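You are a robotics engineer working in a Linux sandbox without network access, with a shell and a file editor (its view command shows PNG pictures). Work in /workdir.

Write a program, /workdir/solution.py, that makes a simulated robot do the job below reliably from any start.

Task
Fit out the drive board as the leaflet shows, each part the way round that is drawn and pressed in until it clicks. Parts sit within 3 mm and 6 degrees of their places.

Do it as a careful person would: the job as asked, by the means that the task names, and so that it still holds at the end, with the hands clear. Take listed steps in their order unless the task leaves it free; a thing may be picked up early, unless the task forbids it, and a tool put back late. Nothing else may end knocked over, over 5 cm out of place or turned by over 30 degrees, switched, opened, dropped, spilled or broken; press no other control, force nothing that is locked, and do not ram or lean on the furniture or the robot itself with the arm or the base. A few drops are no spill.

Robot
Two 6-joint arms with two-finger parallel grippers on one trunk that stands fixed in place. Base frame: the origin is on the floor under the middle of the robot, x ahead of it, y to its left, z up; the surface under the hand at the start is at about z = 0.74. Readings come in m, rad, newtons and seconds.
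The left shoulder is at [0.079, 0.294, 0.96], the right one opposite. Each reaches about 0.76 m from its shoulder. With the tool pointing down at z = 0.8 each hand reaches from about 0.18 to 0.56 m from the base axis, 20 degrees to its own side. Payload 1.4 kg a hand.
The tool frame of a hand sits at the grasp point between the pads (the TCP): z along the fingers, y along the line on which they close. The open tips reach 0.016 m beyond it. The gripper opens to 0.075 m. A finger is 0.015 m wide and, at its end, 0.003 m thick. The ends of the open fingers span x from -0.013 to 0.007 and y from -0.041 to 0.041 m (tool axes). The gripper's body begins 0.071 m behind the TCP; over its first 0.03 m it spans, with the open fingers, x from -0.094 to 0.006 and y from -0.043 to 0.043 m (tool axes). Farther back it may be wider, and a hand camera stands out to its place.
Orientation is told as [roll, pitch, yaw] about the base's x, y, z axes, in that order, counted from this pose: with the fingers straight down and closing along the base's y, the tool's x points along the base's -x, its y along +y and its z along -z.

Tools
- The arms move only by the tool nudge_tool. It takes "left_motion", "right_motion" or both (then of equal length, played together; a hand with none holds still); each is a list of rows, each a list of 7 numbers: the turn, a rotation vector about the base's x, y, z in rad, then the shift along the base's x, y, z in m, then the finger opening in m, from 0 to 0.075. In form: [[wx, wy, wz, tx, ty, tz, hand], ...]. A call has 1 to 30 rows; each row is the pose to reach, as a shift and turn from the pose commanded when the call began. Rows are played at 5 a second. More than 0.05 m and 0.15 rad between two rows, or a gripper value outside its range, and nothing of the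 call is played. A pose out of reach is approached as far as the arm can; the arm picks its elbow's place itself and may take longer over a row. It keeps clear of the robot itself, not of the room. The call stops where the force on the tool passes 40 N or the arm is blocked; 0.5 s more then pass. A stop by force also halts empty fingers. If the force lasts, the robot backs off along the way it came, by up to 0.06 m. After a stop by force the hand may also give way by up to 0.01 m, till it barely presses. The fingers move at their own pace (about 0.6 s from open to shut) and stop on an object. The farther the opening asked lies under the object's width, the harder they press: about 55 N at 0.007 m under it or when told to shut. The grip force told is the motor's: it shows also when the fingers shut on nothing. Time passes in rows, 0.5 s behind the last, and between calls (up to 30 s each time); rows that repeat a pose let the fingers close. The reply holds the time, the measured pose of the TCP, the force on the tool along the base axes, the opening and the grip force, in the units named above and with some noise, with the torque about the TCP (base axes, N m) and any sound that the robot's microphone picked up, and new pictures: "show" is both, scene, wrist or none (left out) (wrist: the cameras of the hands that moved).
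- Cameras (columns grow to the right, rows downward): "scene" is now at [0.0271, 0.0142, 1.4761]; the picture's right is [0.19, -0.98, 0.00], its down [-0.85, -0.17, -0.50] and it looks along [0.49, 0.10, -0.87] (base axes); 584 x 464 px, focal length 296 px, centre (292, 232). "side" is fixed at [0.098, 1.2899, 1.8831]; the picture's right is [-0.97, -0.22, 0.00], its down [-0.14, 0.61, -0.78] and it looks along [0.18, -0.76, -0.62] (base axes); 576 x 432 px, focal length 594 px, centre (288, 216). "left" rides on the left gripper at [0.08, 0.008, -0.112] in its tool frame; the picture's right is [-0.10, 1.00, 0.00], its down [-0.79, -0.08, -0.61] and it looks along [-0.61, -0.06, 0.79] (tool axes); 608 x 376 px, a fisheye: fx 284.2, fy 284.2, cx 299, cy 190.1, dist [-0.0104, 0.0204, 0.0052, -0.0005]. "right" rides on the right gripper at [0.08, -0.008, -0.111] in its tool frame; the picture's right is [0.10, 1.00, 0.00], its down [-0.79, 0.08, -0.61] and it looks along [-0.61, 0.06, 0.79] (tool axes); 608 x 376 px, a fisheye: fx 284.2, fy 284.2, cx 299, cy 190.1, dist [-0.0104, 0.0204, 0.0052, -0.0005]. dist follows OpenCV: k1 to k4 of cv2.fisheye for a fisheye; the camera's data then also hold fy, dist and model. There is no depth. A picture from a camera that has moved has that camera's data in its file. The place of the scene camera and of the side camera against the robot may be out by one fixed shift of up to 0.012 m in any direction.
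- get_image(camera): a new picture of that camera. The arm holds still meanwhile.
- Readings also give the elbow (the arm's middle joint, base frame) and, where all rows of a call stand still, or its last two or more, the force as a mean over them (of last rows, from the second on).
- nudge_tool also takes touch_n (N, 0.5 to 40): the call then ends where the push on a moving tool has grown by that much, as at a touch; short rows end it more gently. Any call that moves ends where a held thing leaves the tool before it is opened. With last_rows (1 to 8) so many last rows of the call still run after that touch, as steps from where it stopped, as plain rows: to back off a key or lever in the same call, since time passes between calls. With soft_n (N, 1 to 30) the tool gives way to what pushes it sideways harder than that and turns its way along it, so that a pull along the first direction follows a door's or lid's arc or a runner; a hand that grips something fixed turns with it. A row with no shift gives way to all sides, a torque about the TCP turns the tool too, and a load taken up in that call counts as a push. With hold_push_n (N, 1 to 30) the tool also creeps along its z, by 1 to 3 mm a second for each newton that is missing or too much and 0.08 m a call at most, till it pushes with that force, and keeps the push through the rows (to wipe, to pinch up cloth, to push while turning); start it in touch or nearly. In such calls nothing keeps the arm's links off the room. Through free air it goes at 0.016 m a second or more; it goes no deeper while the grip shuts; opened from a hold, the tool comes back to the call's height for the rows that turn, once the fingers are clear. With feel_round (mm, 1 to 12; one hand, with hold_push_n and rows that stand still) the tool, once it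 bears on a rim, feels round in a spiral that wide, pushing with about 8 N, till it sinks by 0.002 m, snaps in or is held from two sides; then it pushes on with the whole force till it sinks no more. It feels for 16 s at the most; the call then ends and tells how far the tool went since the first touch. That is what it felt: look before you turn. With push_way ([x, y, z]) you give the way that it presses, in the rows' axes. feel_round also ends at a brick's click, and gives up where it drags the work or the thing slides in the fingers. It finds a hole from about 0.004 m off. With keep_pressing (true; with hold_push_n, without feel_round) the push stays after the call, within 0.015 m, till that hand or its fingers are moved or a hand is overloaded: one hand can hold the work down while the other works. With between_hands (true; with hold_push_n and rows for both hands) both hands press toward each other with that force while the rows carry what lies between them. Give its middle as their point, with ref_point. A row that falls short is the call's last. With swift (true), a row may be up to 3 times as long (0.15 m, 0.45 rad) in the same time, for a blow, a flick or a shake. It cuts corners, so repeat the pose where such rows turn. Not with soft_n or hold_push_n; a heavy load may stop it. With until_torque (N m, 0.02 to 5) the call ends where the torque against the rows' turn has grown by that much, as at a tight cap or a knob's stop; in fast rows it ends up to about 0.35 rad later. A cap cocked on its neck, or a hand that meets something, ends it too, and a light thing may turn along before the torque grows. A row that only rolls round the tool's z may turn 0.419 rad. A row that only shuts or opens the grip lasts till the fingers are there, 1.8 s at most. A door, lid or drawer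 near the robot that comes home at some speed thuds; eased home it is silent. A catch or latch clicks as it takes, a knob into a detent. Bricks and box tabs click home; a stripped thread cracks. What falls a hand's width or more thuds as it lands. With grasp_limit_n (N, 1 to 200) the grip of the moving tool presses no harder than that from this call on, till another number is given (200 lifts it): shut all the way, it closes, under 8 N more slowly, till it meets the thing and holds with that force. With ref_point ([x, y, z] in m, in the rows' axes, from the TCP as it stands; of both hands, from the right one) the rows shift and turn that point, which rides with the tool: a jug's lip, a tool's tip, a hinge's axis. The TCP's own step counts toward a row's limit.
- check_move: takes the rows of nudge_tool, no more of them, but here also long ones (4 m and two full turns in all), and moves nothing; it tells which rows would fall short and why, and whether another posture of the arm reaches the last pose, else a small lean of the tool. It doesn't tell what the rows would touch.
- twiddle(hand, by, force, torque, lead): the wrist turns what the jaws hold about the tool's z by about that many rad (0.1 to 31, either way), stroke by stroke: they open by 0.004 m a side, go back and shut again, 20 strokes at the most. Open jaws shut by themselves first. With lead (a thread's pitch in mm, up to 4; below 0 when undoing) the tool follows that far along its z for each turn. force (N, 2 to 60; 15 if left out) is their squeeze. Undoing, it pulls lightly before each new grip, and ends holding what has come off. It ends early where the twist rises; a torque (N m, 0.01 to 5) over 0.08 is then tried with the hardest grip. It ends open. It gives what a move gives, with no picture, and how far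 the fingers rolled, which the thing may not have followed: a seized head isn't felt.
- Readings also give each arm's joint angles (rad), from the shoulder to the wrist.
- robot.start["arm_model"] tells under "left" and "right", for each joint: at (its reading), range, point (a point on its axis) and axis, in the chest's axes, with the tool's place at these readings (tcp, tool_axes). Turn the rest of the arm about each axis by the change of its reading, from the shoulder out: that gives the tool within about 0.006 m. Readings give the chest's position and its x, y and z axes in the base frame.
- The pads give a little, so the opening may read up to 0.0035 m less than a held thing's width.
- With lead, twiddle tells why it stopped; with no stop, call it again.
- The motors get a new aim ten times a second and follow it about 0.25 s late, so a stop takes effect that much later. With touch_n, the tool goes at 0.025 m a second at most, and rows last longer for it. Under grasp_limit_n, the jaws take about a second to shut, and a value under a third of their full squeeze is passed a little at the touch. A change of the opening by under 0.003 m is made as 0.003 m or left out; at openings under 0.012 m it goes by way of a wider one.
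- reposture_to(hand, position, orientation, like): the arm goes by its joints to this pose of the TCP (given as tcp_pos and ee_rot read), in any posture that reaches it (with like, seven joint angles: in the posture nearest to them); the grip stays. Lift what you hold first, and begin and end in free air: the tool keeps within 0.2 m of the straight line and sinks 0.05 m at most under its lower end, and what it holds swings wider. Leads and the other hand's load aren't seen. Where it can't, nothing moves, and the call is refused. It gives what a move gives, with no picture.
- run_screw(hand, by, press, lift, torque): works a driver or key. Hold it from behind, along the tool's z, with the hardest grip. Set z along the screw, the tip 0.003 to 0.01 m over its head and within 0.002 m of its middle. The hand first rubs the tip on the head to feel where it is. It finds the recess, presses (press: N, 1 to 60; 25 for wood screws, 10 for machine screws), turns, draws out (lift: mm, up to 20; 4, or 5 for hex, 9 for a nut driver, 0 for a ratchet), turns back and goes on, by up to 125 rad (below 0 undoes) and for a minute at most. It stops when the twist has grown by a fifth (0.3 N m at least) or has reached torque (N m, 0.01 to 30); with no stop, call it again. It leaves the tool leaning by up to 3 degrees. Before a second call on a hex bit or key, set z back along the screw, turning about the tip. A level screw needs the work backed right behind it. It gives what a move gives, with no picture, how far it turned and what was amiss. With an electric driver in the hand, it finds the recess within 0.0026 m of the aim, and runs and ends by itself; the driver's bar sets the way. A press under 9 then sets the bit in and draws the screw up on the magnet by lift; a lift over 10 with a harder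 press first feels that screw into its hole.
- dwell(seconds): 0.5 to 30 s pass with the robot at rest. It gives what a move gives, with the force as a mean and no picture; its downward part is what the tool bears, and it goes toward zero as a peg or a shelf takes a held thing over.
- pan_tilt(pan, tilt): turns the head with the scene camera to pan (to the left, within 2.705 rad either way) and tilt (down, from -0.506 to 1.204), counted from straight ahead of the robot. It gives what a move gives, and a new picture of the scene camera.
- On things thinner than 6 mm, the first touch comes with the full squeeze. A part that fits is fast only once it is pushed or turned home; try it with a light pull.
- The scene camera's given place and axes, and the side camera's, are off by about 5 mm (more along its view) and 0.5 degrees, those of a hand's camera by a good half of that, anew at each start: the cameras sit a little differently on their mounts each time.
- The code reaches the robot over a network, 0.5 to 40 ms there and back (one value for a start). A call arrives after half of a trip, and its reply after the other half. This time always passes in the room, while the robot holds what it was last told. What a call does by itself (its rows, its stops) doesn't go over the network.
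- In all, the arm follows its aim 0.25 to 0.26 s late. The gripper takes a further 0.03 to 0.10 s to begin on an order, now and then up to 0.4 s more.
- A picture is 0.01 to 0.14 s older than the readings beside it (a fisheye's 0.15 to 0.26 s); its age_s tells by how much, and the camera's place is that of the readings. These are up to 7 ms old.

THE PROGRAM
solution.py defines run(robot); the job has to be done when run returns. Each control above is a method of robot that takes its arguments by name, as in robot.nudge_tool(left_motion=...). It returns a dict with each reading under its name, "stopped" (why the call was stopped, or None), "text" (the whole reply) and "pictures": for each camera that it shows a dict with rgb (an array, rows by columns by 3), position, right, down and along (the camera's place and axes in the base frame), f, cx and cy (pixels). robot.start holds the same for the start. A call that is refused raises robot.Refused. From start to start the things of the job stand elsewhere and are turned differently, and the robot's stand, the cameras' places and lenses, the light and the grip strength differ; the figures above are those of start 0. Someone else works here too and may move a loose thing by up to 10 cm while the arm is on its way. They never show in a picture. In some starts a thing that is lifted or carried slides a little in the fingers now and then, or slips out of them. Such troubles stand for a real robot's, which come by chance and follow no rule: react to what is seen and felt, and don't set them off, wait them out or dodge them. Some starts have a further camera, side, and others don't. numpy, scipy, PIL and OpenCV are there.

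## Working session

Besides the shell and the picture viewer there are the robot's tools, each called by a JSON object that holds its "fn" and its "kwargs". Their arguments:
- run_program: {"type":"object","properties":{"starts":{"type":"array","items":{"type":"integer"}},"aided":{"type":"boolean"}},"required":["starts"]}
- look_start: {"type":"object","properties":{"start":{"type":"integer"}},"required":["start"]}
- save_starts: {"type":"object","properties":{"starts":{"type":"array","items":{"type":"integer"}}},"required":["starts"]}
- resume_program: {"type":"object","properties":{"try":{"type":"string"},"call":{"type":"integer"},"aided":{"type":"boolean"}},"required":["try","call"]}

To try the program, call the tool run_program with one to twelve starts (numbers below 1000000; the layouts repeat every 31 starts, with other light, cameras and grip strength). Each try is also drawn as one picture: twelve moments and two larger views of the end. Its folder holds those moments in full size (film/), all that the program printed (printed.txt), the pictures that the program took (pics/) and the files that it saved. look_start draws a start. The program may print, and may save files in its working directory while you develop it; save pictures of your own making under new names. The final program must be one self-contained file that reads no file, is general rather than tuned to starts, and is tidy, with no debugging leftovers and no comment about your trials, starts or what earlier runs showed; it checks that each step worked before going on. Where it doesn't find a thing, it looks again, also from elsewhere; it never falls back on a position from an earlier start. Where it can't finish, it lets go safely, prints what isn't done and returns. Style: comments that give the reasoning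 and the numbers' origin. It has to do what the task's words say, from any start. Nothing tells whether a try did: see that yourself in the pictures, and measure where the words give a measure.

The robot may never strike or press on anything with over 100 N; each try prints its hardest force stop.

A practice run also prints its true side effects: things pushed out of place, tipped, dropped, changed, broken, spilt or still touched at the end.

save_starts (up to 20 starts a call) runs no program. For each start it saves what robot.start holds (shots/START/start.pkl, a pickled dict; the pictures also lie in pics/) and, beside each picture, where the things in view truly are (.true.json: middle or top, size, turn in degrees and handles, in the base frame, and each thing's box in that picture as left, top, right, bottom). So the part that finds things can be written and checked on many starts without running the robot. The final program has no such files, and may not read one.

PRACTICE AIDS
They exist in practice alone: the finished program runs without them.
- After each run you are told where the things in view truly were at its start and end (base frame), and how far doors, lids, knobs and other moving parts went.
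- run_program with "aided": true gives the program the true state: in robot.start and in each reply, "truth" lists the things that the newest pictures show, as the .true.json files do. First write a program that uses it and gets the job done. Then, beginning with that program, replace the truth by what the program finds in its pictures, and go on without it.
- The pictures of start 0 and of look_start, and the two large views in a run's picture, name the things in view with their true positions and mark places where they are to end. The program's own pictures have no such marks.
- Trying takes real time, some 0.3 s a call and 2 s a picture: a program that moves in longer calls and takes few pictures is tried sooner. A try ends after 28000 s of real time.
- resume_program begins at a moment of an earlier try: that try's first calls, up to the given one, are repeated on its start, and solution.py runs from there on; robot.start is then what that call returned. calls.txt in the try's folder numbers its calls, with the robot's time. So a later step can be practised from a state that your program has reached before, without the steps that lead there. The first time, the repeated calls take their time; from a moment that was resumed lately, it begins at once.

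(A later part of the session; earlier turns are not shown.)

```bash
cd /workdir && cat src/e_arm.py src/h_travel.py
```

```text
# ---------------------------------------------------------------- the arms
# Lengths and joint ranges are those of robot.start["arm_model"]. Joints are counted here as: swing of the arm's
# plane, shoulder, elbow, wrist pitch, wrist yaw and roll.

SIDES = dict(left=1, right=-1)
DOWN = np.diag([-1.0, 1.0, -1.0])
UPPER_ARM, FOREARM, FOREARM_BEND = 0.264, np.hypot(0.245, 0.06), np.arctan2(0.06, 0.245)
LINKS = np.array([(0, 0, 0), (0.02, 0, 0), (0, 0, UPPER_ARM), (0.245, 0, 0.06), (0, 0, -0.074), (0, 0, 0)])
AXES = np.array([EZ, EY, EY, EY, EX, EZ])
ZEROS = np.array([0, 0, np.pi / 2, np.pi / 2, 0, 0])
WRIST_TO_TOOL = pose(DOWN, (-0.044, 0, -0.1663))
LOWEST = np.array([-2.58, -1.535, FOREARM_BEND, -1.535, -1.535, -2.059])
HIGHEST = np.array([2.58, 2.059, 3.054, 1.535, 1.535, 2.059])
# Rough masses (kg) and their places in each link. They only give the pattern of the sag, whose size is fitted.
MASSES = np.array([0, 1.24, 0.85, 0.46, 0.35, 0.6])
MASS_PLACES = np.array([(0, 0, 0), (0, 0, 0.13), (0.12, 0, 0.055), (0.02, 0, -0.05), (0, 0, -0.03), (0, 0, -0.085)])
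# Torque per angle (N m / rad) by which a joint is held off its aim, from the readings while pressing on the board.
JOINT_STIFFNESS = np.array([370, 370, 370, 12, 12, 12])
CLICK_FORCES = (15, 22, 29)  # N; push fits take 6 to 30 N, and the robot stops by itself at 40 N
WIDEST = 0.075


def shoulder(side):
    return np.array([0.06, 0.3 * side, 0.96])


def aimed(heading, lean):
    """The tool's axes with the fingers leaning from straight down toward the heading, camera underneath."""
    return turn(EZ * heading) @ turn(-EY * lean) @ DOWN


def link_frames(side, q):
    frames = [pose(p=shoulder(side))]
    for link, axis, angle in zip(LINKS, AXES, q - ZEROS):
        frames.append(frames[-1] @ pose(turn(axis * angle), link))
    return np.array(frames[1:] + [frames[-1] @ WRIST_TO_TOOL])


def joints_for(side, T):
    """Joint angles for a tool pose or a stack of them. Beyond its reach the elbow comes out straight."""
    wrist = T @ inverse(WRIST_TO_TOOL)
    x, y, z = np.moveaxis(wrist[..., :3, 3] - shoulder(side), -1, 0)
    swing = np.arctan2(y, x)
    c, s = np.cos(swing)[..., None], np.sin(swing)[..., None]
    out, across = c * wrist[..., 0, :] + s * wrist[..., 1, :], c * wrist[..., 1, :] - s * wrist[..., 0, :]
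    pitch = np.arctan2(out[..., 2], wrist[..., 2, 2])
    r, z = np.hypot(x, y) - 0.02 + 0.074 * np.sin(pitch), z + 0.074 * np.cos(pitch)
    bend = np.arccos(np.clip((r * r + z * z - UPPER_ARM ** 2 - FOREARM ** 2) / (2 * UPPER_ARM * FOREARM), -1, 1))
    lift = np.arctan2(r, z) - np.arctan2(FOREARM * np.sin(bend), UPPER_ARM + FOREARM * np.cos(bend))
    elbow = bend + FOREARM_BEND
    return np.stack([swing, lift, elbow, pitch + np.pi - lift - elbow,
                     np.arcsin(np.clip(-across[..., 2], -1, 1)), np.arctan2(across[..., 0], across[..., 1])], -1)


def slack(q):
    """How far (rad) a posture is from the nearest joint stop. The elbow counts from 0.3 rad short of straight."""
    return np.minimum(q - LOWEST - [0, 0, 0.3, 0, 0, 0], HIGHEST - q).min(-1)


class Errors:
    """How one arm's true tool pose differs from its readings, learnt from its camera's views of the board.

    Each joint has an offset, a sag under its load, play that the load takes up, and a scale error. The arm's foot may
    be shifted, and the tool a little shifted and turned on the wrist.
    """

    USUAL = np.r_[np.zeros(6), 0, 0.0005, 0.0005, 0.0045, 0.0125, 0, np.zeros(21)]
    SPREAD = np.r_[0.02, 0.02, 0.02, 0.04, 0.04, 0.04, 1e-6, 0.001, 0.001, 0.004, 0.006, 0.006, np.full(6, 0.003),
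                   np.full(6, 0.003), 0.008, 0.008, 0.003, np.full(3, 0.005), np.full(3, 0.0007)]
    # What the model leaves unexplained, from one posture to the next.
    SCATTER = np.diag(np.r_[np.full(3, 0.15 * DEG), np.full(3, 0.5 * MM)] ** 2)

    def __init__(self, side):
        self.side, self.values, self.sights = side, self.USUAL.copy(), []
        self.covariance = np.diag(self.SPREAD ** 2)

    def posture(self, reading):
        """The joint angles of a reading, and what each of a joint's four errors is multiplied with there."""
        q = joints_for(self.side, reading)
        frames = link_frames(self.side, q)[:6]
        places = np.array([carry(F, p) for F, p in zip(frames, MASS_PLACES)])
        loads = np.array([np.cross(-9.81 * MASSES[j:] @ (places[j:] - F[:3, 3]), EZ) @ F[:3, :3] @ AXES[j]
                          for j, F in enumerate(frames)])
        return q, np.array([np.ones(6), loads, np.tanh(loads / 0.1), q - [0, 0.7, 1.6, 0.3, 0, 0]])

    def predict(self, q, factors):
        """The true tool pose, and its twist for a change of each value."""
        frames = link_frames(self.side, q + (self.values[:24].reshape(4, 6) * factors).sum(0))
        T = frames[6] @ pose(turn(self.values[27:30]), self.values[30:])
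        axes = np.einsum("jab,jb->ja", frames[:6, :3, :3], AXES)
        by_joint = np.c_[axes, np.cross(axes, T[:3, 3] - frames[:6, :3, 3])].T
        slopes = np.hstack([by_joint * f for f in factors] + [np.eye(6)[:, 3:], np.kron(np.eye(2), T[:3, :3])])
        return shifted(T, self.values[24:27]), slopes

    def true(self, reading):
        return self.predict(*self.posture(reading))[0]

    def doubt(self, reading):
        slopes = self.predict(*self.posture(reading))[1]
        return slopes @ self.covariance @ slopes.T + self.SCATTER

    def reading_for(self, T):
        reading = T
        for _ in range(3):
            reading = twisted(reading, twist_between(self.true(reading), T))
        return reading

    def learn(self, reading, T, covariance):
        """Take in one more measured tool pose and fit the values again; sights that don't agree count less."""
        self.sights.append((*self.posture(reading), T, np.linalg.inv(covariance + self.SCATTER)))
        for attempt in range(3):
            normal, pull = np.diag(self.SPREAD ** -2.0), (self.USUAL - self.values) / self.SPREAD ** 2
            for q, factors, seen, weight in self.sights:
                predicted, slopes = self.predict(q, factors)
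                miss = twist_between(predicted, seen)
                weight = weight / (1 + (attempt > 0) * miss @ weight @ miss / 25)
                normal, pull = normal + slopes.T @ weight @ slopes, pull + slopes.T @ weight @ miss
            self.covariance = np.linalg.inv(normal)
            self.values = self.values + self.covariance @ pull


class Trouble(Exception):
    """A step didn't go as planned; the caller looks again and tries anew."""


def between(A, B, step=0.04):
    """Poses from A to B in steps that a row may take."""
    twist = twist_between(A, B)
    count = int(max(np.linalg.norm(twist[3:]) / step, np.linalg.norm(twist[:3]) / (3 * step))) + 1
    return [twisted(A, twist * (k + 1) / count) for k in range(count)]


class Arm:
    """One arm. Poses that come in and go out are true ones; readings stay inside."""

    def __init__(self, robot, name):
        self.robot, self.name, self.side = robot, name, SIDES[name]
        self.errors, self.other = Errors(self.side), None
        self.jaws, self.gain = WIDEST, np.ones(3)
        self.local = np.zeros(6)  # what the newest picture adds to the learnt errors; good near this posture only
        self.load, self.hold = None, None  # the thing in the jaws, and the tool's pose in that thing's frame
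        self.take(robot.start)
        self.aim = self.reading  # the reading that the present command would lead to in free air
        self.mount = inverse(self.reading) @ View(robot.start["pictures"][name]).told

    def take(self, reply):
        self.reply = reply
        R = Rotation.from_euler("xyz", reply[self.name + "_ee_rot"]).as_matrix() @ DOWN
        self.reading = pose(R, reply[self.name + "_tcp_pos"])
        self.opening = reply[self.name + "_width"]

    @property
    def T(self):
        return twisted(self.errors.true(self.reading), self.local)

    def reading_for(self, T):
        return self.errors.reading_for(twisted(T, -self.local))

    def ease(self, tools):
        """The slack of the posture for each of some true poses. The joints' stops are at their readings."""
        return slack(joints_for(self.side, pose(p=-self.errors.values[24:27]) @ tools) - self.errors.values[:6])

    def play(self, aims, jaws=None, **options):
        self.jaws = self.jaws if jaws is None else float(np.clip(jaws, 0, WIDEST))
        rows = [[*map(float, twist_between(self.aim, T)), self.jaws] for T in aims]
        self.take(self.robot.nudge_tool(**{self.name + "_motion": rows}, **options))
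        self.aim = self.reading if self.reply["stopped"] else aims[-1]

    def wait(self, rows=1, jaws=None, **options):
        self.play([self.aim] * rows, jaws, **options)

    def follow(self, readings, jaws=None):
        """Go through poses in free air. Counting the rows from the last reading takes out the arm's droop."""
        while len(readings):
            self.aim = self.reading
            readings = between(self.aim, readings[0], 0.045) + readings[1:]
            angles = np.array([gap(self.aim, T)[1] for T in readings[:30]])
            count = (np.cumsum(angles > 1.6) == 0).sum()
            self.play(readings[:count], jaws)
            distance, angle = gap(self.reading, readings[count - 1])
            if self.reply["stopped"] or distance > 0.025 or angle > 0.12:
                raise Trouble(f"the {self.name} arm fell short of its way")
            readings = readings[count:]

    def go(self, T, step=0.04, within=0.01, jaws=None):
        """A straight move in free air. Corrections go 0.7 of the way only, as joints that break loose overshoot."""
        target = self.reading_for(T)
        self.follow(between(self.reading, target, step), jaws)
        for _ in range(3):
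            distance, angle = gap(self.reading, target)
            if distance > within or angle > 12 * within:
                self.follow([twisted(self.reading, 0.7 * twist_between(self.reading, target))])

    def back_off(self, way, step=0.015):
        """A straight move out of a contact, where the arm may lag behind its command."""
        self.play(between(self.aim, shifted(self.reading, way), step))

    def bearing(self, reading, point, force):
        """The aim at which the arm, held at that reading, pushes straight down through a point of the tool's frame.

        The wrist is thirty times softer than the big joints, so an aim straight below would wind it up and tilt the
        part. Each joint is instead aimed ahead by its share of the load.
        """
        q = joints_for(self.side, reading)
        frames = link_frames(self.side, q)[:6]
        levers = np.cross(np.einsum("jab,jb->ja", frames[:, :3, :3], AXES), carry(reading, point) - frames[:, :3, 3])
        return link_frames(self.side, q - force * levers[:, 2] / JOINT_STIFFNESS)[6]

    def press(self, home, point):
        """Push toward a pose, harder step by step, till something clicks; then ease off. Tells whether it clicked."""
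        home, force, clicked = self.reading_for(home), 0, False
        for most in CLICK_FORCES:
            here = shifted(home, EZ * (self.reading[2, 3] - 2 * MM - home[2, 3]))
            ramp = [self.bearing(here, point, f) for f in np.arange(most, force, -3)[::-1]]
            self.play(between(self.aim, ramp[0], 0.01) + ramp[1:] + ramp[-1:] * 2)
            force, clicked = most, "snap" in str(self.reply.get("heard"))
            if clicked or self.reply["stopped"]:
                break
        rest = home if clicked else shifted(home, EZ * max(self.reading[2, 3] + 3 * MM - home[2, 3], 0))
        self.play(between(self.aim, rest, 0.015))
        return clicked

    def picture(self):
        """A view from the hand's camera. One row of rest first, as the picture is 0.26 s older than the readings."""
        self.wait(show="wrist")
        view = View(self.reply["pictures"][self.name], gain=self.gain)
        view.reading, view.opening = self.reading, self.opening
        self.place(view)
        return view

    def place(self, view):
        view.T = twisted(self.errors.true(view.reading), self.local) @ self.mount
        view.hand = seen_hand(inverse(self.mount), view.opening)

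    def fit_mount(self, views):
        """The camera sits a few millimetres off its given place. Its own open fingers show where."""
        for view in views:
            view.T, view.hand = self.mount, []
        fingers = both_fingers(views[0].opening)
        self.mount = inverse(fit_edges(views, fingers, np.eye(4), stiffness(0.05, 3), (), (12, 6, 3)).T) @ self.mount


# ---------------------------------------------------------------- getting about


def raised(arm, T, height):
    """The pose lifted to at least that height, and drawn toward the shoulder as far as the reach demands."""
    if T[2, 3] >= height:
        return T
    T = shifted(T, EZ * (height - T[2, 3]))
    for _ in range(15):
        if arm.ease(T) > 0:
            return T
        T = shifted(T, 0.01 * unit((shoulder(arm.side) - T[:3, 3]) * [1, 1, 0]))
    return None


def swing_between(side, A, B):
    """Readings from A to B with all joints turning evenly, in steps that a row may take."""
    a, b = joints_for(side, A), joints_for(side, B)
    fine = [link_frames(side, a + f * (b - a))[6] for f in np.linspace(0, 1, 80)]
    way = [A]
    for T, ahead in zip(fine[1:], fine[2:]):
        distance, angle = gap(way[-1], ahead)
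        if distance > 0.04 or angle > 0.13:
            way.append(T)
    return way[1:] + [B]


def is_free(relief, arm, T, hand):
    balls = arm_points(arm.side, joints_for(arm.side, T))
    return relief.room(carry(T, hand), 14) > 0.012 and relief.room(balls[balls[:, 0] > 0.2], 45) > 0.045


def keeps_apart(arm, T, hand):
    """Whether the arm at a pose stays clear of the other arm as that stands."""
    other = arm.other.T
    balls = [arm_points(a.side, joints_for(a.side, P)) for a, P in ((arm, T), (arm.other, other))]
    return (cdist(*balls).min() > 0.12 and cdist(carry(T, hand), balls[1]).min() > 0.065
            and hand_clearance(carry(inverse(other) @ T, hand), arm.other.opening) > 0.015)


def travel(arm, T, relief, jaws=None):
    """Up, across and down to a pose, at the least height that clears everything."""
    hand = [*hand_points(arm.opening), *hand_points(jaws or arm.opening)]
    if arm.load:
        hand.append(carry(inverse(arm.hold), surface_points(arm.load.kind.shape.solids, 10)))
    hand, here = np.vstack(hand), arm.T
    arm.local = np.zeros(6)
    for height in BENCH + np.array([0.05, 0.08, 0.11, 0.14, 0.18, 0.23, 0.3]):
        A, B = raised(arm, here, height), raised(arm, T, height)
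        if A is None or B is None:
            continue
        start, end = arm.reading if A is here else arm.reading_for(A), arm.reading_for(B)
        across = swing_between(arm.side, start, end)
        if all(is_free(relief, arm, P, hand) and keeps_apart(arm, P, hand) for P in [A, *map(arm.errors.true, across)]):
            up = [] if A is here else between(arm.reading, start)
            down = [] if B is T else between(end, arm.reading_for(T), 0.03)
            arm.follow(up + across + down, jaws)
            return
    raise Trouble(f"there is no free way for the {arm.name} arm")


def viewpoints(arm, point, distance, relief, heading, lean=0.0):
    """Free tool poses that show a point from that distance, just clear of the finger tips; the most wanted first."""
    sight = distance * np.array([0, -np.sin(12 * DEG), np.cos(12 * DEG)])
    hand, found = np.vstack(hand_points(WIDEST)), []
    for h, a in itertools.product(np.arange(-120, 121, 15) * DEG, np.arange(-20, 41, 10) * DEG):
        R = aimed(h, a)
        T = pose(R, point - R @ carry(arm.mount, sight))
        if arm.ease(T) > 0.15 and is_free(relief, arm, shifted(T, -0.01 * EZ), hand):
            found.append((abs(h - heading) + 2.5 * abs(a - lean), T))
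    return [T for _, T in sorted(found, key=lambda pair: pair[0])]


def parking(side):
    return pose(aimed(0.6 * side, 0), (0.27, 0.46 * side, 1.0))
```

```bash
cd /workdir && cat src/f_plan.py
```

```text
# ---------------------------------------------------------------- room for the hand


def surface_points(solids, spacing):
    """Points about that far apart (mm) on the edges and faces of convex solids."""
    points = []
    for s in solids:
        for a, b, c in s.points[ConvexHull(s.points).simplices]:
            n = int(max(np.linalg.norm(b - a), np.linalg.norm(c - a)) / (0.3 * spacing * MM)) + 1
            u, v = np.array([(i, j) for i in range(n + 1) for j in range(n + 1 - i)]).T[..., None] / n
            points.append(a + u * (b - a) + v * (c - a))
    points = np.vstack([s.points for s in solids] + points)
    corners = sum(len(s.points) for s in solids)
    spread = np.unique(np.round(points / (spacing * MM)), axis=0, return_index=True)[1]
    return points[np.union1d(np.arange(corners), spread)]


# The hand's outline as the other hand's camera shows it from the side, and as the robot's description gives it.
TIP_RINGS = [(16, 3, 7, -7), (4.5, 5, 7, -13), (-14, 8.5, 7, -33.5)]
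ROOT_RINGS = [(-14, 8.5, 7, -33.5), (-32.5, 16, 7, -53.5), (-39.5, 19, 7, -63.5)], [(-40, 19, 7, -64), (-46, 23, 7, -94), (-62, 24, 7, -94)]
TIP = surface_points(finger_solids(1, TIP_RINGS), 6)
ROOT = surface_points(finger_solids(1, ROOT_RINGS[0]) + finger_solids(1, ROOT_RINGS[1]), 16)
BODY = surface_points([box((-94, 7), 86, (-101, -62), "finger"), box((-72, -16), 56, (-190, -101), "finger"),
                       box((-16, 70), 10, (-130, -118), "finger"), box((67, 95), 40, (-126, -98), "finger")], 18)


@functools.lru_cache(64)
def hand_points(opening):
    """Points on the finger tips, and on the rest of the hand, in the tool's frame."""
    def pair(points):
        points = points + EY * opening / 2
        return np.vstack([points, points * [1, -1, 1]])
    return pair(TIP), np.vstack([pair(ROOT), BODY])


class Relief:
    """The height of everything on the bench, on a 1 mm grid. What is above it can be reached from straight above."""

    CORNER, SIZE = np.array([-0.1, -0.9]), (1200, 1800)

    def __init__(self, scene):
        self.heights, self.grown = np.full(self.SIZE, BENCH, np.float32), {}
        solids = [carry(T, s.points) for shape, T in scene for s in shape.solids]
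        for points in sorted(solids, key=lambda p: p[:, 2].max()):
            outline = cv2.convexHull(np.int32(np.round((points[:, 1::-1] - self.CORNER[::-1]) / MM)))
            cv2.fillConvexPoly(self.heights, outline, float(points[:, 2].max()))

    def room(self, points, margin):
        """How high the lowest of the points (last but one axis) is over anything within the margin (mm) beside it."""
        if margin not in self.grown:
            disc = cv2.getStructuringElement(cv2.MORPH_ELLIPSE, (2 * margin + 1,) * 2)
            self.grown[margin] = cv2.dilate(self.heights, disc)
        i, j = (np.clip(((points[..., k] - self.CORNER[k]) / MM + 0.5).astype(int), 0, self.SIZE[k] - 1) for k in (0, 1))
        return (points[..., 2] - self.grown[margin][i, j]).min(-1, initial=1)

    def free_spots(self, region, count):
        """Places on the bare bench within a region (rows of its corners) that are farthest from anything else."""
        inside = np.zeros(self.SIZE, np.uint8)
        cv2.fillConvexPoly(inside, np.int32((region[:, 1::-1] - self.CORNER[::-1]) / MM), 1)
        room = cv2.distanceTransform(np.uint8(self.heights < BENCH + MM), cv2.DIST_L2, 5) * inside
        spots = []
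        while len(spots) < count and room.max() > 30:
            i, j = np.unravel_index(room.argmax(), room.shape)
            spots.append(np.r_[self.CORNER + np.array([i, j]) * MM, BENCH])
            cv2.circle(room, (int(j), int(i)), 70, 0, -1)
        return spots


def arm_points(side, q):
    """Middles of balls, 50 mm in radius, that cover the forearm and the wrist's motors."""
    frames = link_frames(side, q)
    forearm = [frames[2, :3, 3] + f * (frames[3, :3, 3] - frames[2, :3, 3]) for f in (0.4, 0.6, 0.8, 1)]
    return np.array(forearm + [frames[4, :3, 3], carry(frames[4], (0.04, 0, 0))])


# ---------------------------------------------------------------- ways to hold a part


def box_clearance(solid, places, points):
    """For each place, how far some points about it stay from a box."""
    low, high = solid.points.min(0), solid.points.max(0)
    apart = np.abs(np.float32(places - (low + high) / 2).T[..., None] + np.float32(points).T[:, None])
    return (apart - np.float32(high - low)[:, None, None] / 2).max(0).min(1)


def finger_section(z):
    """A finger's thickness and the x of its back (mm) at a height z (mm) of the tool's frame."""
    rings = np.array(TIP_RINGS + ROOT_RINGS[0][1:] + ROOT_RINGS[1])[::-1]
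    return np.interp(z, rings[:, 0], rings[:, 1]), np.interp(z, rings[:, 0], rings[:, 3])


def hand_clearance(points, opening):
    """Roughly how far (m) the nearest of some points (last but one axis, in the tool's frame) is from the hand."""
    x, y, z = np.moveaxis(points / MM, -1, 0)
    thick, back = finger_section(z)
    out = np.abs(y) - opening / 2 / MM
    finger = np.maximum.reduce([x - 7, 0.75 * (back - x), -out, out - thick, z - 16])
    body = np.maximum.reduce([x - 7, -94 - x, np.abs(y) - 43, z + 62])
    camera = np.maximum.reduce([x - 95, -x, np.abs(y) - 25, z + 98])
    return np.minimum.reduce([finger, body, camera]).min(-1) * MM


class Holds:
    """The ways to hold one kind of part: tool poses in the part's frame, with the width and a cost for each.

    The jaws close on two faces of a block, and the tool may lean any way about that axis. For each lean the pads are
    laid as far over the faces as the bench, in each resting pose, the socket, or room for a second hand allow.
    """

    def __init__(self, kind):
        depth = max(seat.depth for seat in SEATS if seat.kind is kind)
        floors = np.array([T[2] for T, _ in kind.rests])
        found = []
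        for (block, axis, plugging), sign, lean in itertools.product(kind.grips, (1, -1), np.arange(-180, 180, 6) * DEG):
            low, high = block.points.min(0), block.points.max(0)
            closing, face = np.eye(3)[axis], np.delete(np.eye(3), axis, 0)
            way = np.array([np.sin(lean), -np.cos(lean)]) @ face
            R = np.c_[np.cross(sign * closing, way), sign * closing, way]
            middle, width, size = (low + high) / 2, (high - low)[axis], face @ (high - low)

            def grid(reach, step):
                spans = [np.arange(-(r // step), r // step + 0.5) * step for r in reach]
                return middle + np.stack(np.meshgrid(*spans), -1).reshape(-1, 2) @ face

            places, samples = grid(size / 2 + 8 * MM, 1.5 * MM) - 9 * MM * way, grid(size / 2 - 0.3 * MM, 2.3 * MM)
            x, _, z = np.moveaxis(np.float32(samples @ R / MM) - np.float32(places @ R / MM)[:, None], -1, 0)
            covered = (z < 16) & (z > -6) & (x < 7) & (x > np.minimum(-7 - 0.52 * (16 - z), 1.1 * z - 18))
            area = covered.sum(1) * 2.3 ** 2
            places, covered, area = places[area > 30], covered[area > 30], area[area > 30]
            pads = covered @ samples / covered.sum(1)[:, None]
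            # A push goes straight through pads that lie over the block's middle; beside it, it would turn the part.
            cost = 60 / np.minimum(area, 200) + 0.04 * np.abs((pads - middle) @ face[0]) / MM + (plugging is None)
            tips, rest = (points @ R.T for points in hand_points(width + 2 * MM))
            for solid in kind.shape.solids:
                if np.abs(solid.points[:, axis] - middle[axis]).max() > width / 2 + 0.1 * MM:
                    cost += np.array([np.inf, 0.5, 0])[np.digitize(box_clearance(solid, places, tips), (1.5 * MM, 4 * MM))]
            room = np.minimum((tips @ floors[:, :3].T).min(0), (rest @ floors[:, :3].T).min(0) - 3 * MM)
            room = places @ floors[:, :3].T + floors[:, 3] + room
            lowest = places[:, 2] + tips[:, 2].min()
            wishes = [[column] for column in room.T]
            if plugging is not None:
                wishes += [[column, lowest - depth - MM] for column in room.T] + [[lowest - depth - MM]]
                wishes += [[column, low[2] + 9 * MM - pads[:, 2]] for column in room.T] + [[lowest - high[2] + 15 * MM]]
            chosen = set()
            for wish, need in itertools.product(wishes, (1.5 * MM, 4.5 * MM)):
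                fitting = np.where(np.min(wish, 0) > need, cost, np.inf)
                if len(fitting) and fitting.min() < np.inf:
                    chosen.add(fitting.argmin())
            # A leaning hand bends under the push and sees the socket at a flat angle.
            seating = np.inf if plugging is None or way[2] > -0.62 else plugging + 8 * (1 + way[2])
            found += [(pose(R, places[k]), width, cost[k], seating, room[k] > MM) for k in chosen]
        self.T, self.width, self.cost, self.seating, self.clears_bench = (np.array(column) for column in zip(*found))
        self.takers = np.flatnonzero((self.seating < 1.7) & (self.cost < 0.8))

    def passing_costs(self, giver, width):
        """The cost of taking the part with each of the takers' holds, while another hand holds it like this."""
        relative = np.float32(inverse(giver) @ self.T[self.takers])
        clearance = np.full(len(self.takers), np.inf)
        for taken in np.unique(self.width[self.takers]):
            which = np.flatnonzero(self.width[self.takers] == taken)
            for own, other in ((width, taken + PASSING_PLAY), (width, taken), (width + PASSING_PLAY, taken)):
                for points in hand_points(other)[:1 + (other > taken)]:
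                    which = which[clearance[which] > 2 * MM]
                    points = np.float32(points) @ relative[which, :3, :3].transpose(0, 2, 1) + relative[which, None, :3, 3]
                    clearance[which] = np.minimum(clearance[which], hand_clearance(points, own))
        return np.where(clearance > 2 * MM, PASSING + 2 * np.exp(-np.abs(clearance) / (2.5 * MM)), np.inf)

    def passing(self):
        costs = np.full((len(self.T), len(self.takers)), np.inf)
        for k in np.flatnonzero(self.clears_bench.any(1) & (self.seating > 1.7) & (self.cost < 1)):
            costs[k] = self.passing_costs(self.T[k], self.width[k])
        return costs


@functools.cache
def holds_of(kind):
    """All fuses have one shape."""
    return holds_of(BLUE) if kind in (GREEN, YELLOW) else Holds(kind)


# ---------------------------------------------------------------- choosing arm, hold and regrasps

HOVER = 0.04  # the hand comes straight down, and goes straight up, over this height
PASSING_PLAY = 0.011  # by this much the jaws stand open while a part goes from hand to hand
# The cost of setting a part down once, and of passing it to the other hand, against 1 for a tight or stretched grasp.
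REGRASP, PASSING = 2.5, 1.8


def pose_costs(arm, relief, tools, widths):
    """The cost of each tool pose: 0 at ease, more near a joint's stop or other things, infinite where it can't be."""
    ease = np.minimum(arm.ease(tools), arm.ease(pose(p=0.6 * HOVER * EZ) @ tools))
    cost = np.where(ease > 0.02, 1.5 * np.exp(-np.maximum(ease, 0) / 0.1), np.inf)
    for width in np.unique(widths):
        for play, tip_margin, margin, height, price in ((7, 2, 6, 3.5 * MM, np.inf), (14, 4, 14, 8 * MM, 0.7)):
            which = np.flatnonzero((widths == width) & (cost < np.inf))
            T = np.float32(tools[which])
            tips, rest = (np.float32(points) @ T[:, :3, :3].transpose(0, 2, 1) + T[:, None, :3, 3]
                          for points in hand_points(width + play * MM))
            cost[which[(relief.room(tips, tip_margin) < MM) | (relief.room(rest, margin) < height)]] += price
    return cost


class Plan:
    """The cheapest ways to bring a part to its seat: straight, through the other hand, or by way of the bench.

    A part that lies on its side is taken from above and passed to the other hand, which takes it by its head.
    """

    def __init__(self, arms, kind, seat_pose, relief, spots):
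        self.arms, self.kind, self.relief, self.holds = arms, kind, relief, holds_of(kind)
        self.goals = [seat_pose @ pose(turn(EZ * a)) for a in (0, np.pi)[:1 + kind.either_way]]
        self.spots, self.stages, self.passes = spots, None, False
        holds = self.holds
        self.seated = np.array([self.seat_costs(arm, holds.T, holds.width).min(0) for arm in arms]) + holds.seating + holds.cost
        self.to_go = self.seated

    def seat_costs(self, arm, holds, widths):
        return np.array([pose_costs(arm, self.relief, goal @ holds, widths) for goal in self.goals])

    def add_passes(self):
        passed = (self.holds.passing + self.seated[::-1, None, self.holds.takers]).min(2, initial=np.inf)
        self.to_go, self.passes = np.minimum(self.to_go, passed + self.holds.cost), True

    def add_stages(self):
        """Resting poses on free spots, each with the cost of going on from it, by two rounds of value iteration."""
        stages, costs = [np.zeros((0, 4, 4))], [np.zeros((0, len(self.arms), len(self.holds.T)))]
        for number, (rest, tip) in enumerate(self.kind.rests):
            usable = np.flatnonzero(self.holds.clears_bench[:, number])
            if tip < 20 * DEG or not len(usable) or not self.spots:
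                continue
            rest = shifted(rest, -carry(rest, self.kind.middle) * [1, 1, 0])
            poses = np.array([pose(turn(EZ * a), spot) @ rest for spot in self.spots for a in np.arange(0, 360, 30) * DEG])
            tools = (poses[:, None] @ self.holds.T[usable]).reshape(-1, 4, 4)
            cost = np.full((len(poses), len(self.arms), len(self.holds.T)), np.inf)
            for k, arm in enumerate(self.arms):
                widths = np.tile(self.holds.width[usable], len(poses))
                cost[:, k, usable] = pose_costs(arm, self.relief, tools, widths).reshape(len(poses), -1) + 0.1 / tip
            stages.append(poses)
            costs.append(cost)
        self.stages, costs = np.concatenate(stages), np.concatenate(costs)
        for _ in range(2):
            self.onward = (costs + self.to_go).min((1, 2), initial=np.inf) + REGRASP
            self.to_go = np.minimum(self.to_go, (costs + self.onward[:, None, None]).min(0, initial=np.inf) + self.holds.cost)

    def pick(self, T, dislike=0):
        """The cost of all that follows for the part at pose T, with the best arm and hold."""
        here = np.array([pose_costs(arm, self.relief, T @ self.holds.T, self.holds.width) for arm in self.arms]) + dislike
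        if here.min() < np.inf:
            if not self.passes and (here + self.to_go).min() > PASSING + 1:
                self.add_passes()
            if self.stages is None and (here + self.to_go).min() > REGRASP + self.seated.min() + 1.5:
                self.add_stages()
        k, hold = np.unravel_index((here + self.to_go).argmin(), here.shape)
        return (here + self.to_go).min(), self.arms[k], hold

    def seat_pose(self, arm, hold):
        """The cost of plugging in the part as the arm truly holds it, by the number of the hold that was meant."""
        costs = self.seat_costs(arm, arm.hold[None], self.holds.width[[hold]])[:, 0] + self.holds.seating[hold]
        return costs.min(), self.goals[costs.argmin()]

    def takers(self, arm, hold):
        """Holds with which the other hand could take the part and plug it in, each with its cost, the best first."""
        costs = self.holds.passing_costs(arm.hold, self.holds.width[hold])
        costs = costs + self.seated[self.arms.index(arm.other), self.holds.takers]
        return [(costs[k], self.holds.takers[k]) for k in np.argsort(costs)[:12] if costs[k] < np.inf]

    def stage_pose(self, arm, hold):
        """The cost of going on by way of the bench, and where to set the part down."""
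        if not self.passes:
            self.add_passes()
        if self.stages is None:
            self.add_stages()
        # If the part has slid so that the fingers would touch down first, it is let go from a little higher.
        for drop in (0, 0.003, 0.008, 0.02):
            tools = self.stages @ arm.hold
            tools[:, 2, 3] += drop + MM
            costs = pose_costs(arm, self.relief, tools, np.full(len(tools), self.holds.width[hold])) + np.minimum(self.onward, 30)
            if costs.min(initial=np.inf) < np.inf:
                return costs.min() + drop / 0.005, shifted(self.stages[costs.argmin()], EZ * drop)
        return np.inf, None


def meeting_pose(giver, hold, relief):
    """Where to hold a part so that the other hand can take it with that hold: low, at ease, the arms well apart."""
    turns = Rotation.random(4000, random_state=0).as_matrix()
    turns = turns[((turns @ giver.hold[:3, 2])[:, 2] < 0) & ((turns @ hold[:3, 2])[:, 2] < 0)]
    places = np.array(list(itertools.product((0.3, 0.36, 0.42), (-0.07, 0, 0.07), BENCH + np.array([0.11, 0.15, 0.2]))))
    poses = np.tile(np.eye(4), (len(turns), len(places), 1, 1))
    poses[..., :3, :3], poses[..., :3, 3] = turns[:, None], places - (turns @ giver.load.kind.middle)[:, None]
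    poses = poses.reshape(-1, 4, 4)
    hands = [(giver, giver.hold), (giver.other, hold)]
    cost = 6 * poses[:, 2, 3]
    for arm, H in hands:
        ease = np.minimum(arm.ease(poses @ H), arm.ease(poses @ H @ STANDOFF))
        cost += np.where(ease > 0.1, 3 * np.exp(-np.maximum(ease, 0) / 0.25), np.inf) + arm.side * (poses @ H)[:, 1, 2]
    hand = np.vstack(hand_points(0.045))
    for k in np.argsort(cost)[:300]:
        if cost[k] < np.inf and all(is_free(relief, arm, poses[k] @ H @ back, hand) for arm, H in hands for back in (np.eye(4), STANDOFF)):
            balls = [arm_points(arm.side, joints_for(arm.side, poses[k] @ H)) for arm, H in hands]
            if cdist(*balls).min() > 0.16:
                return poses[k]
    return None


STANDOFF = pose(p=-0.07 * EZ)  # from here a hand comes up to the other one, and to here it draws back
```

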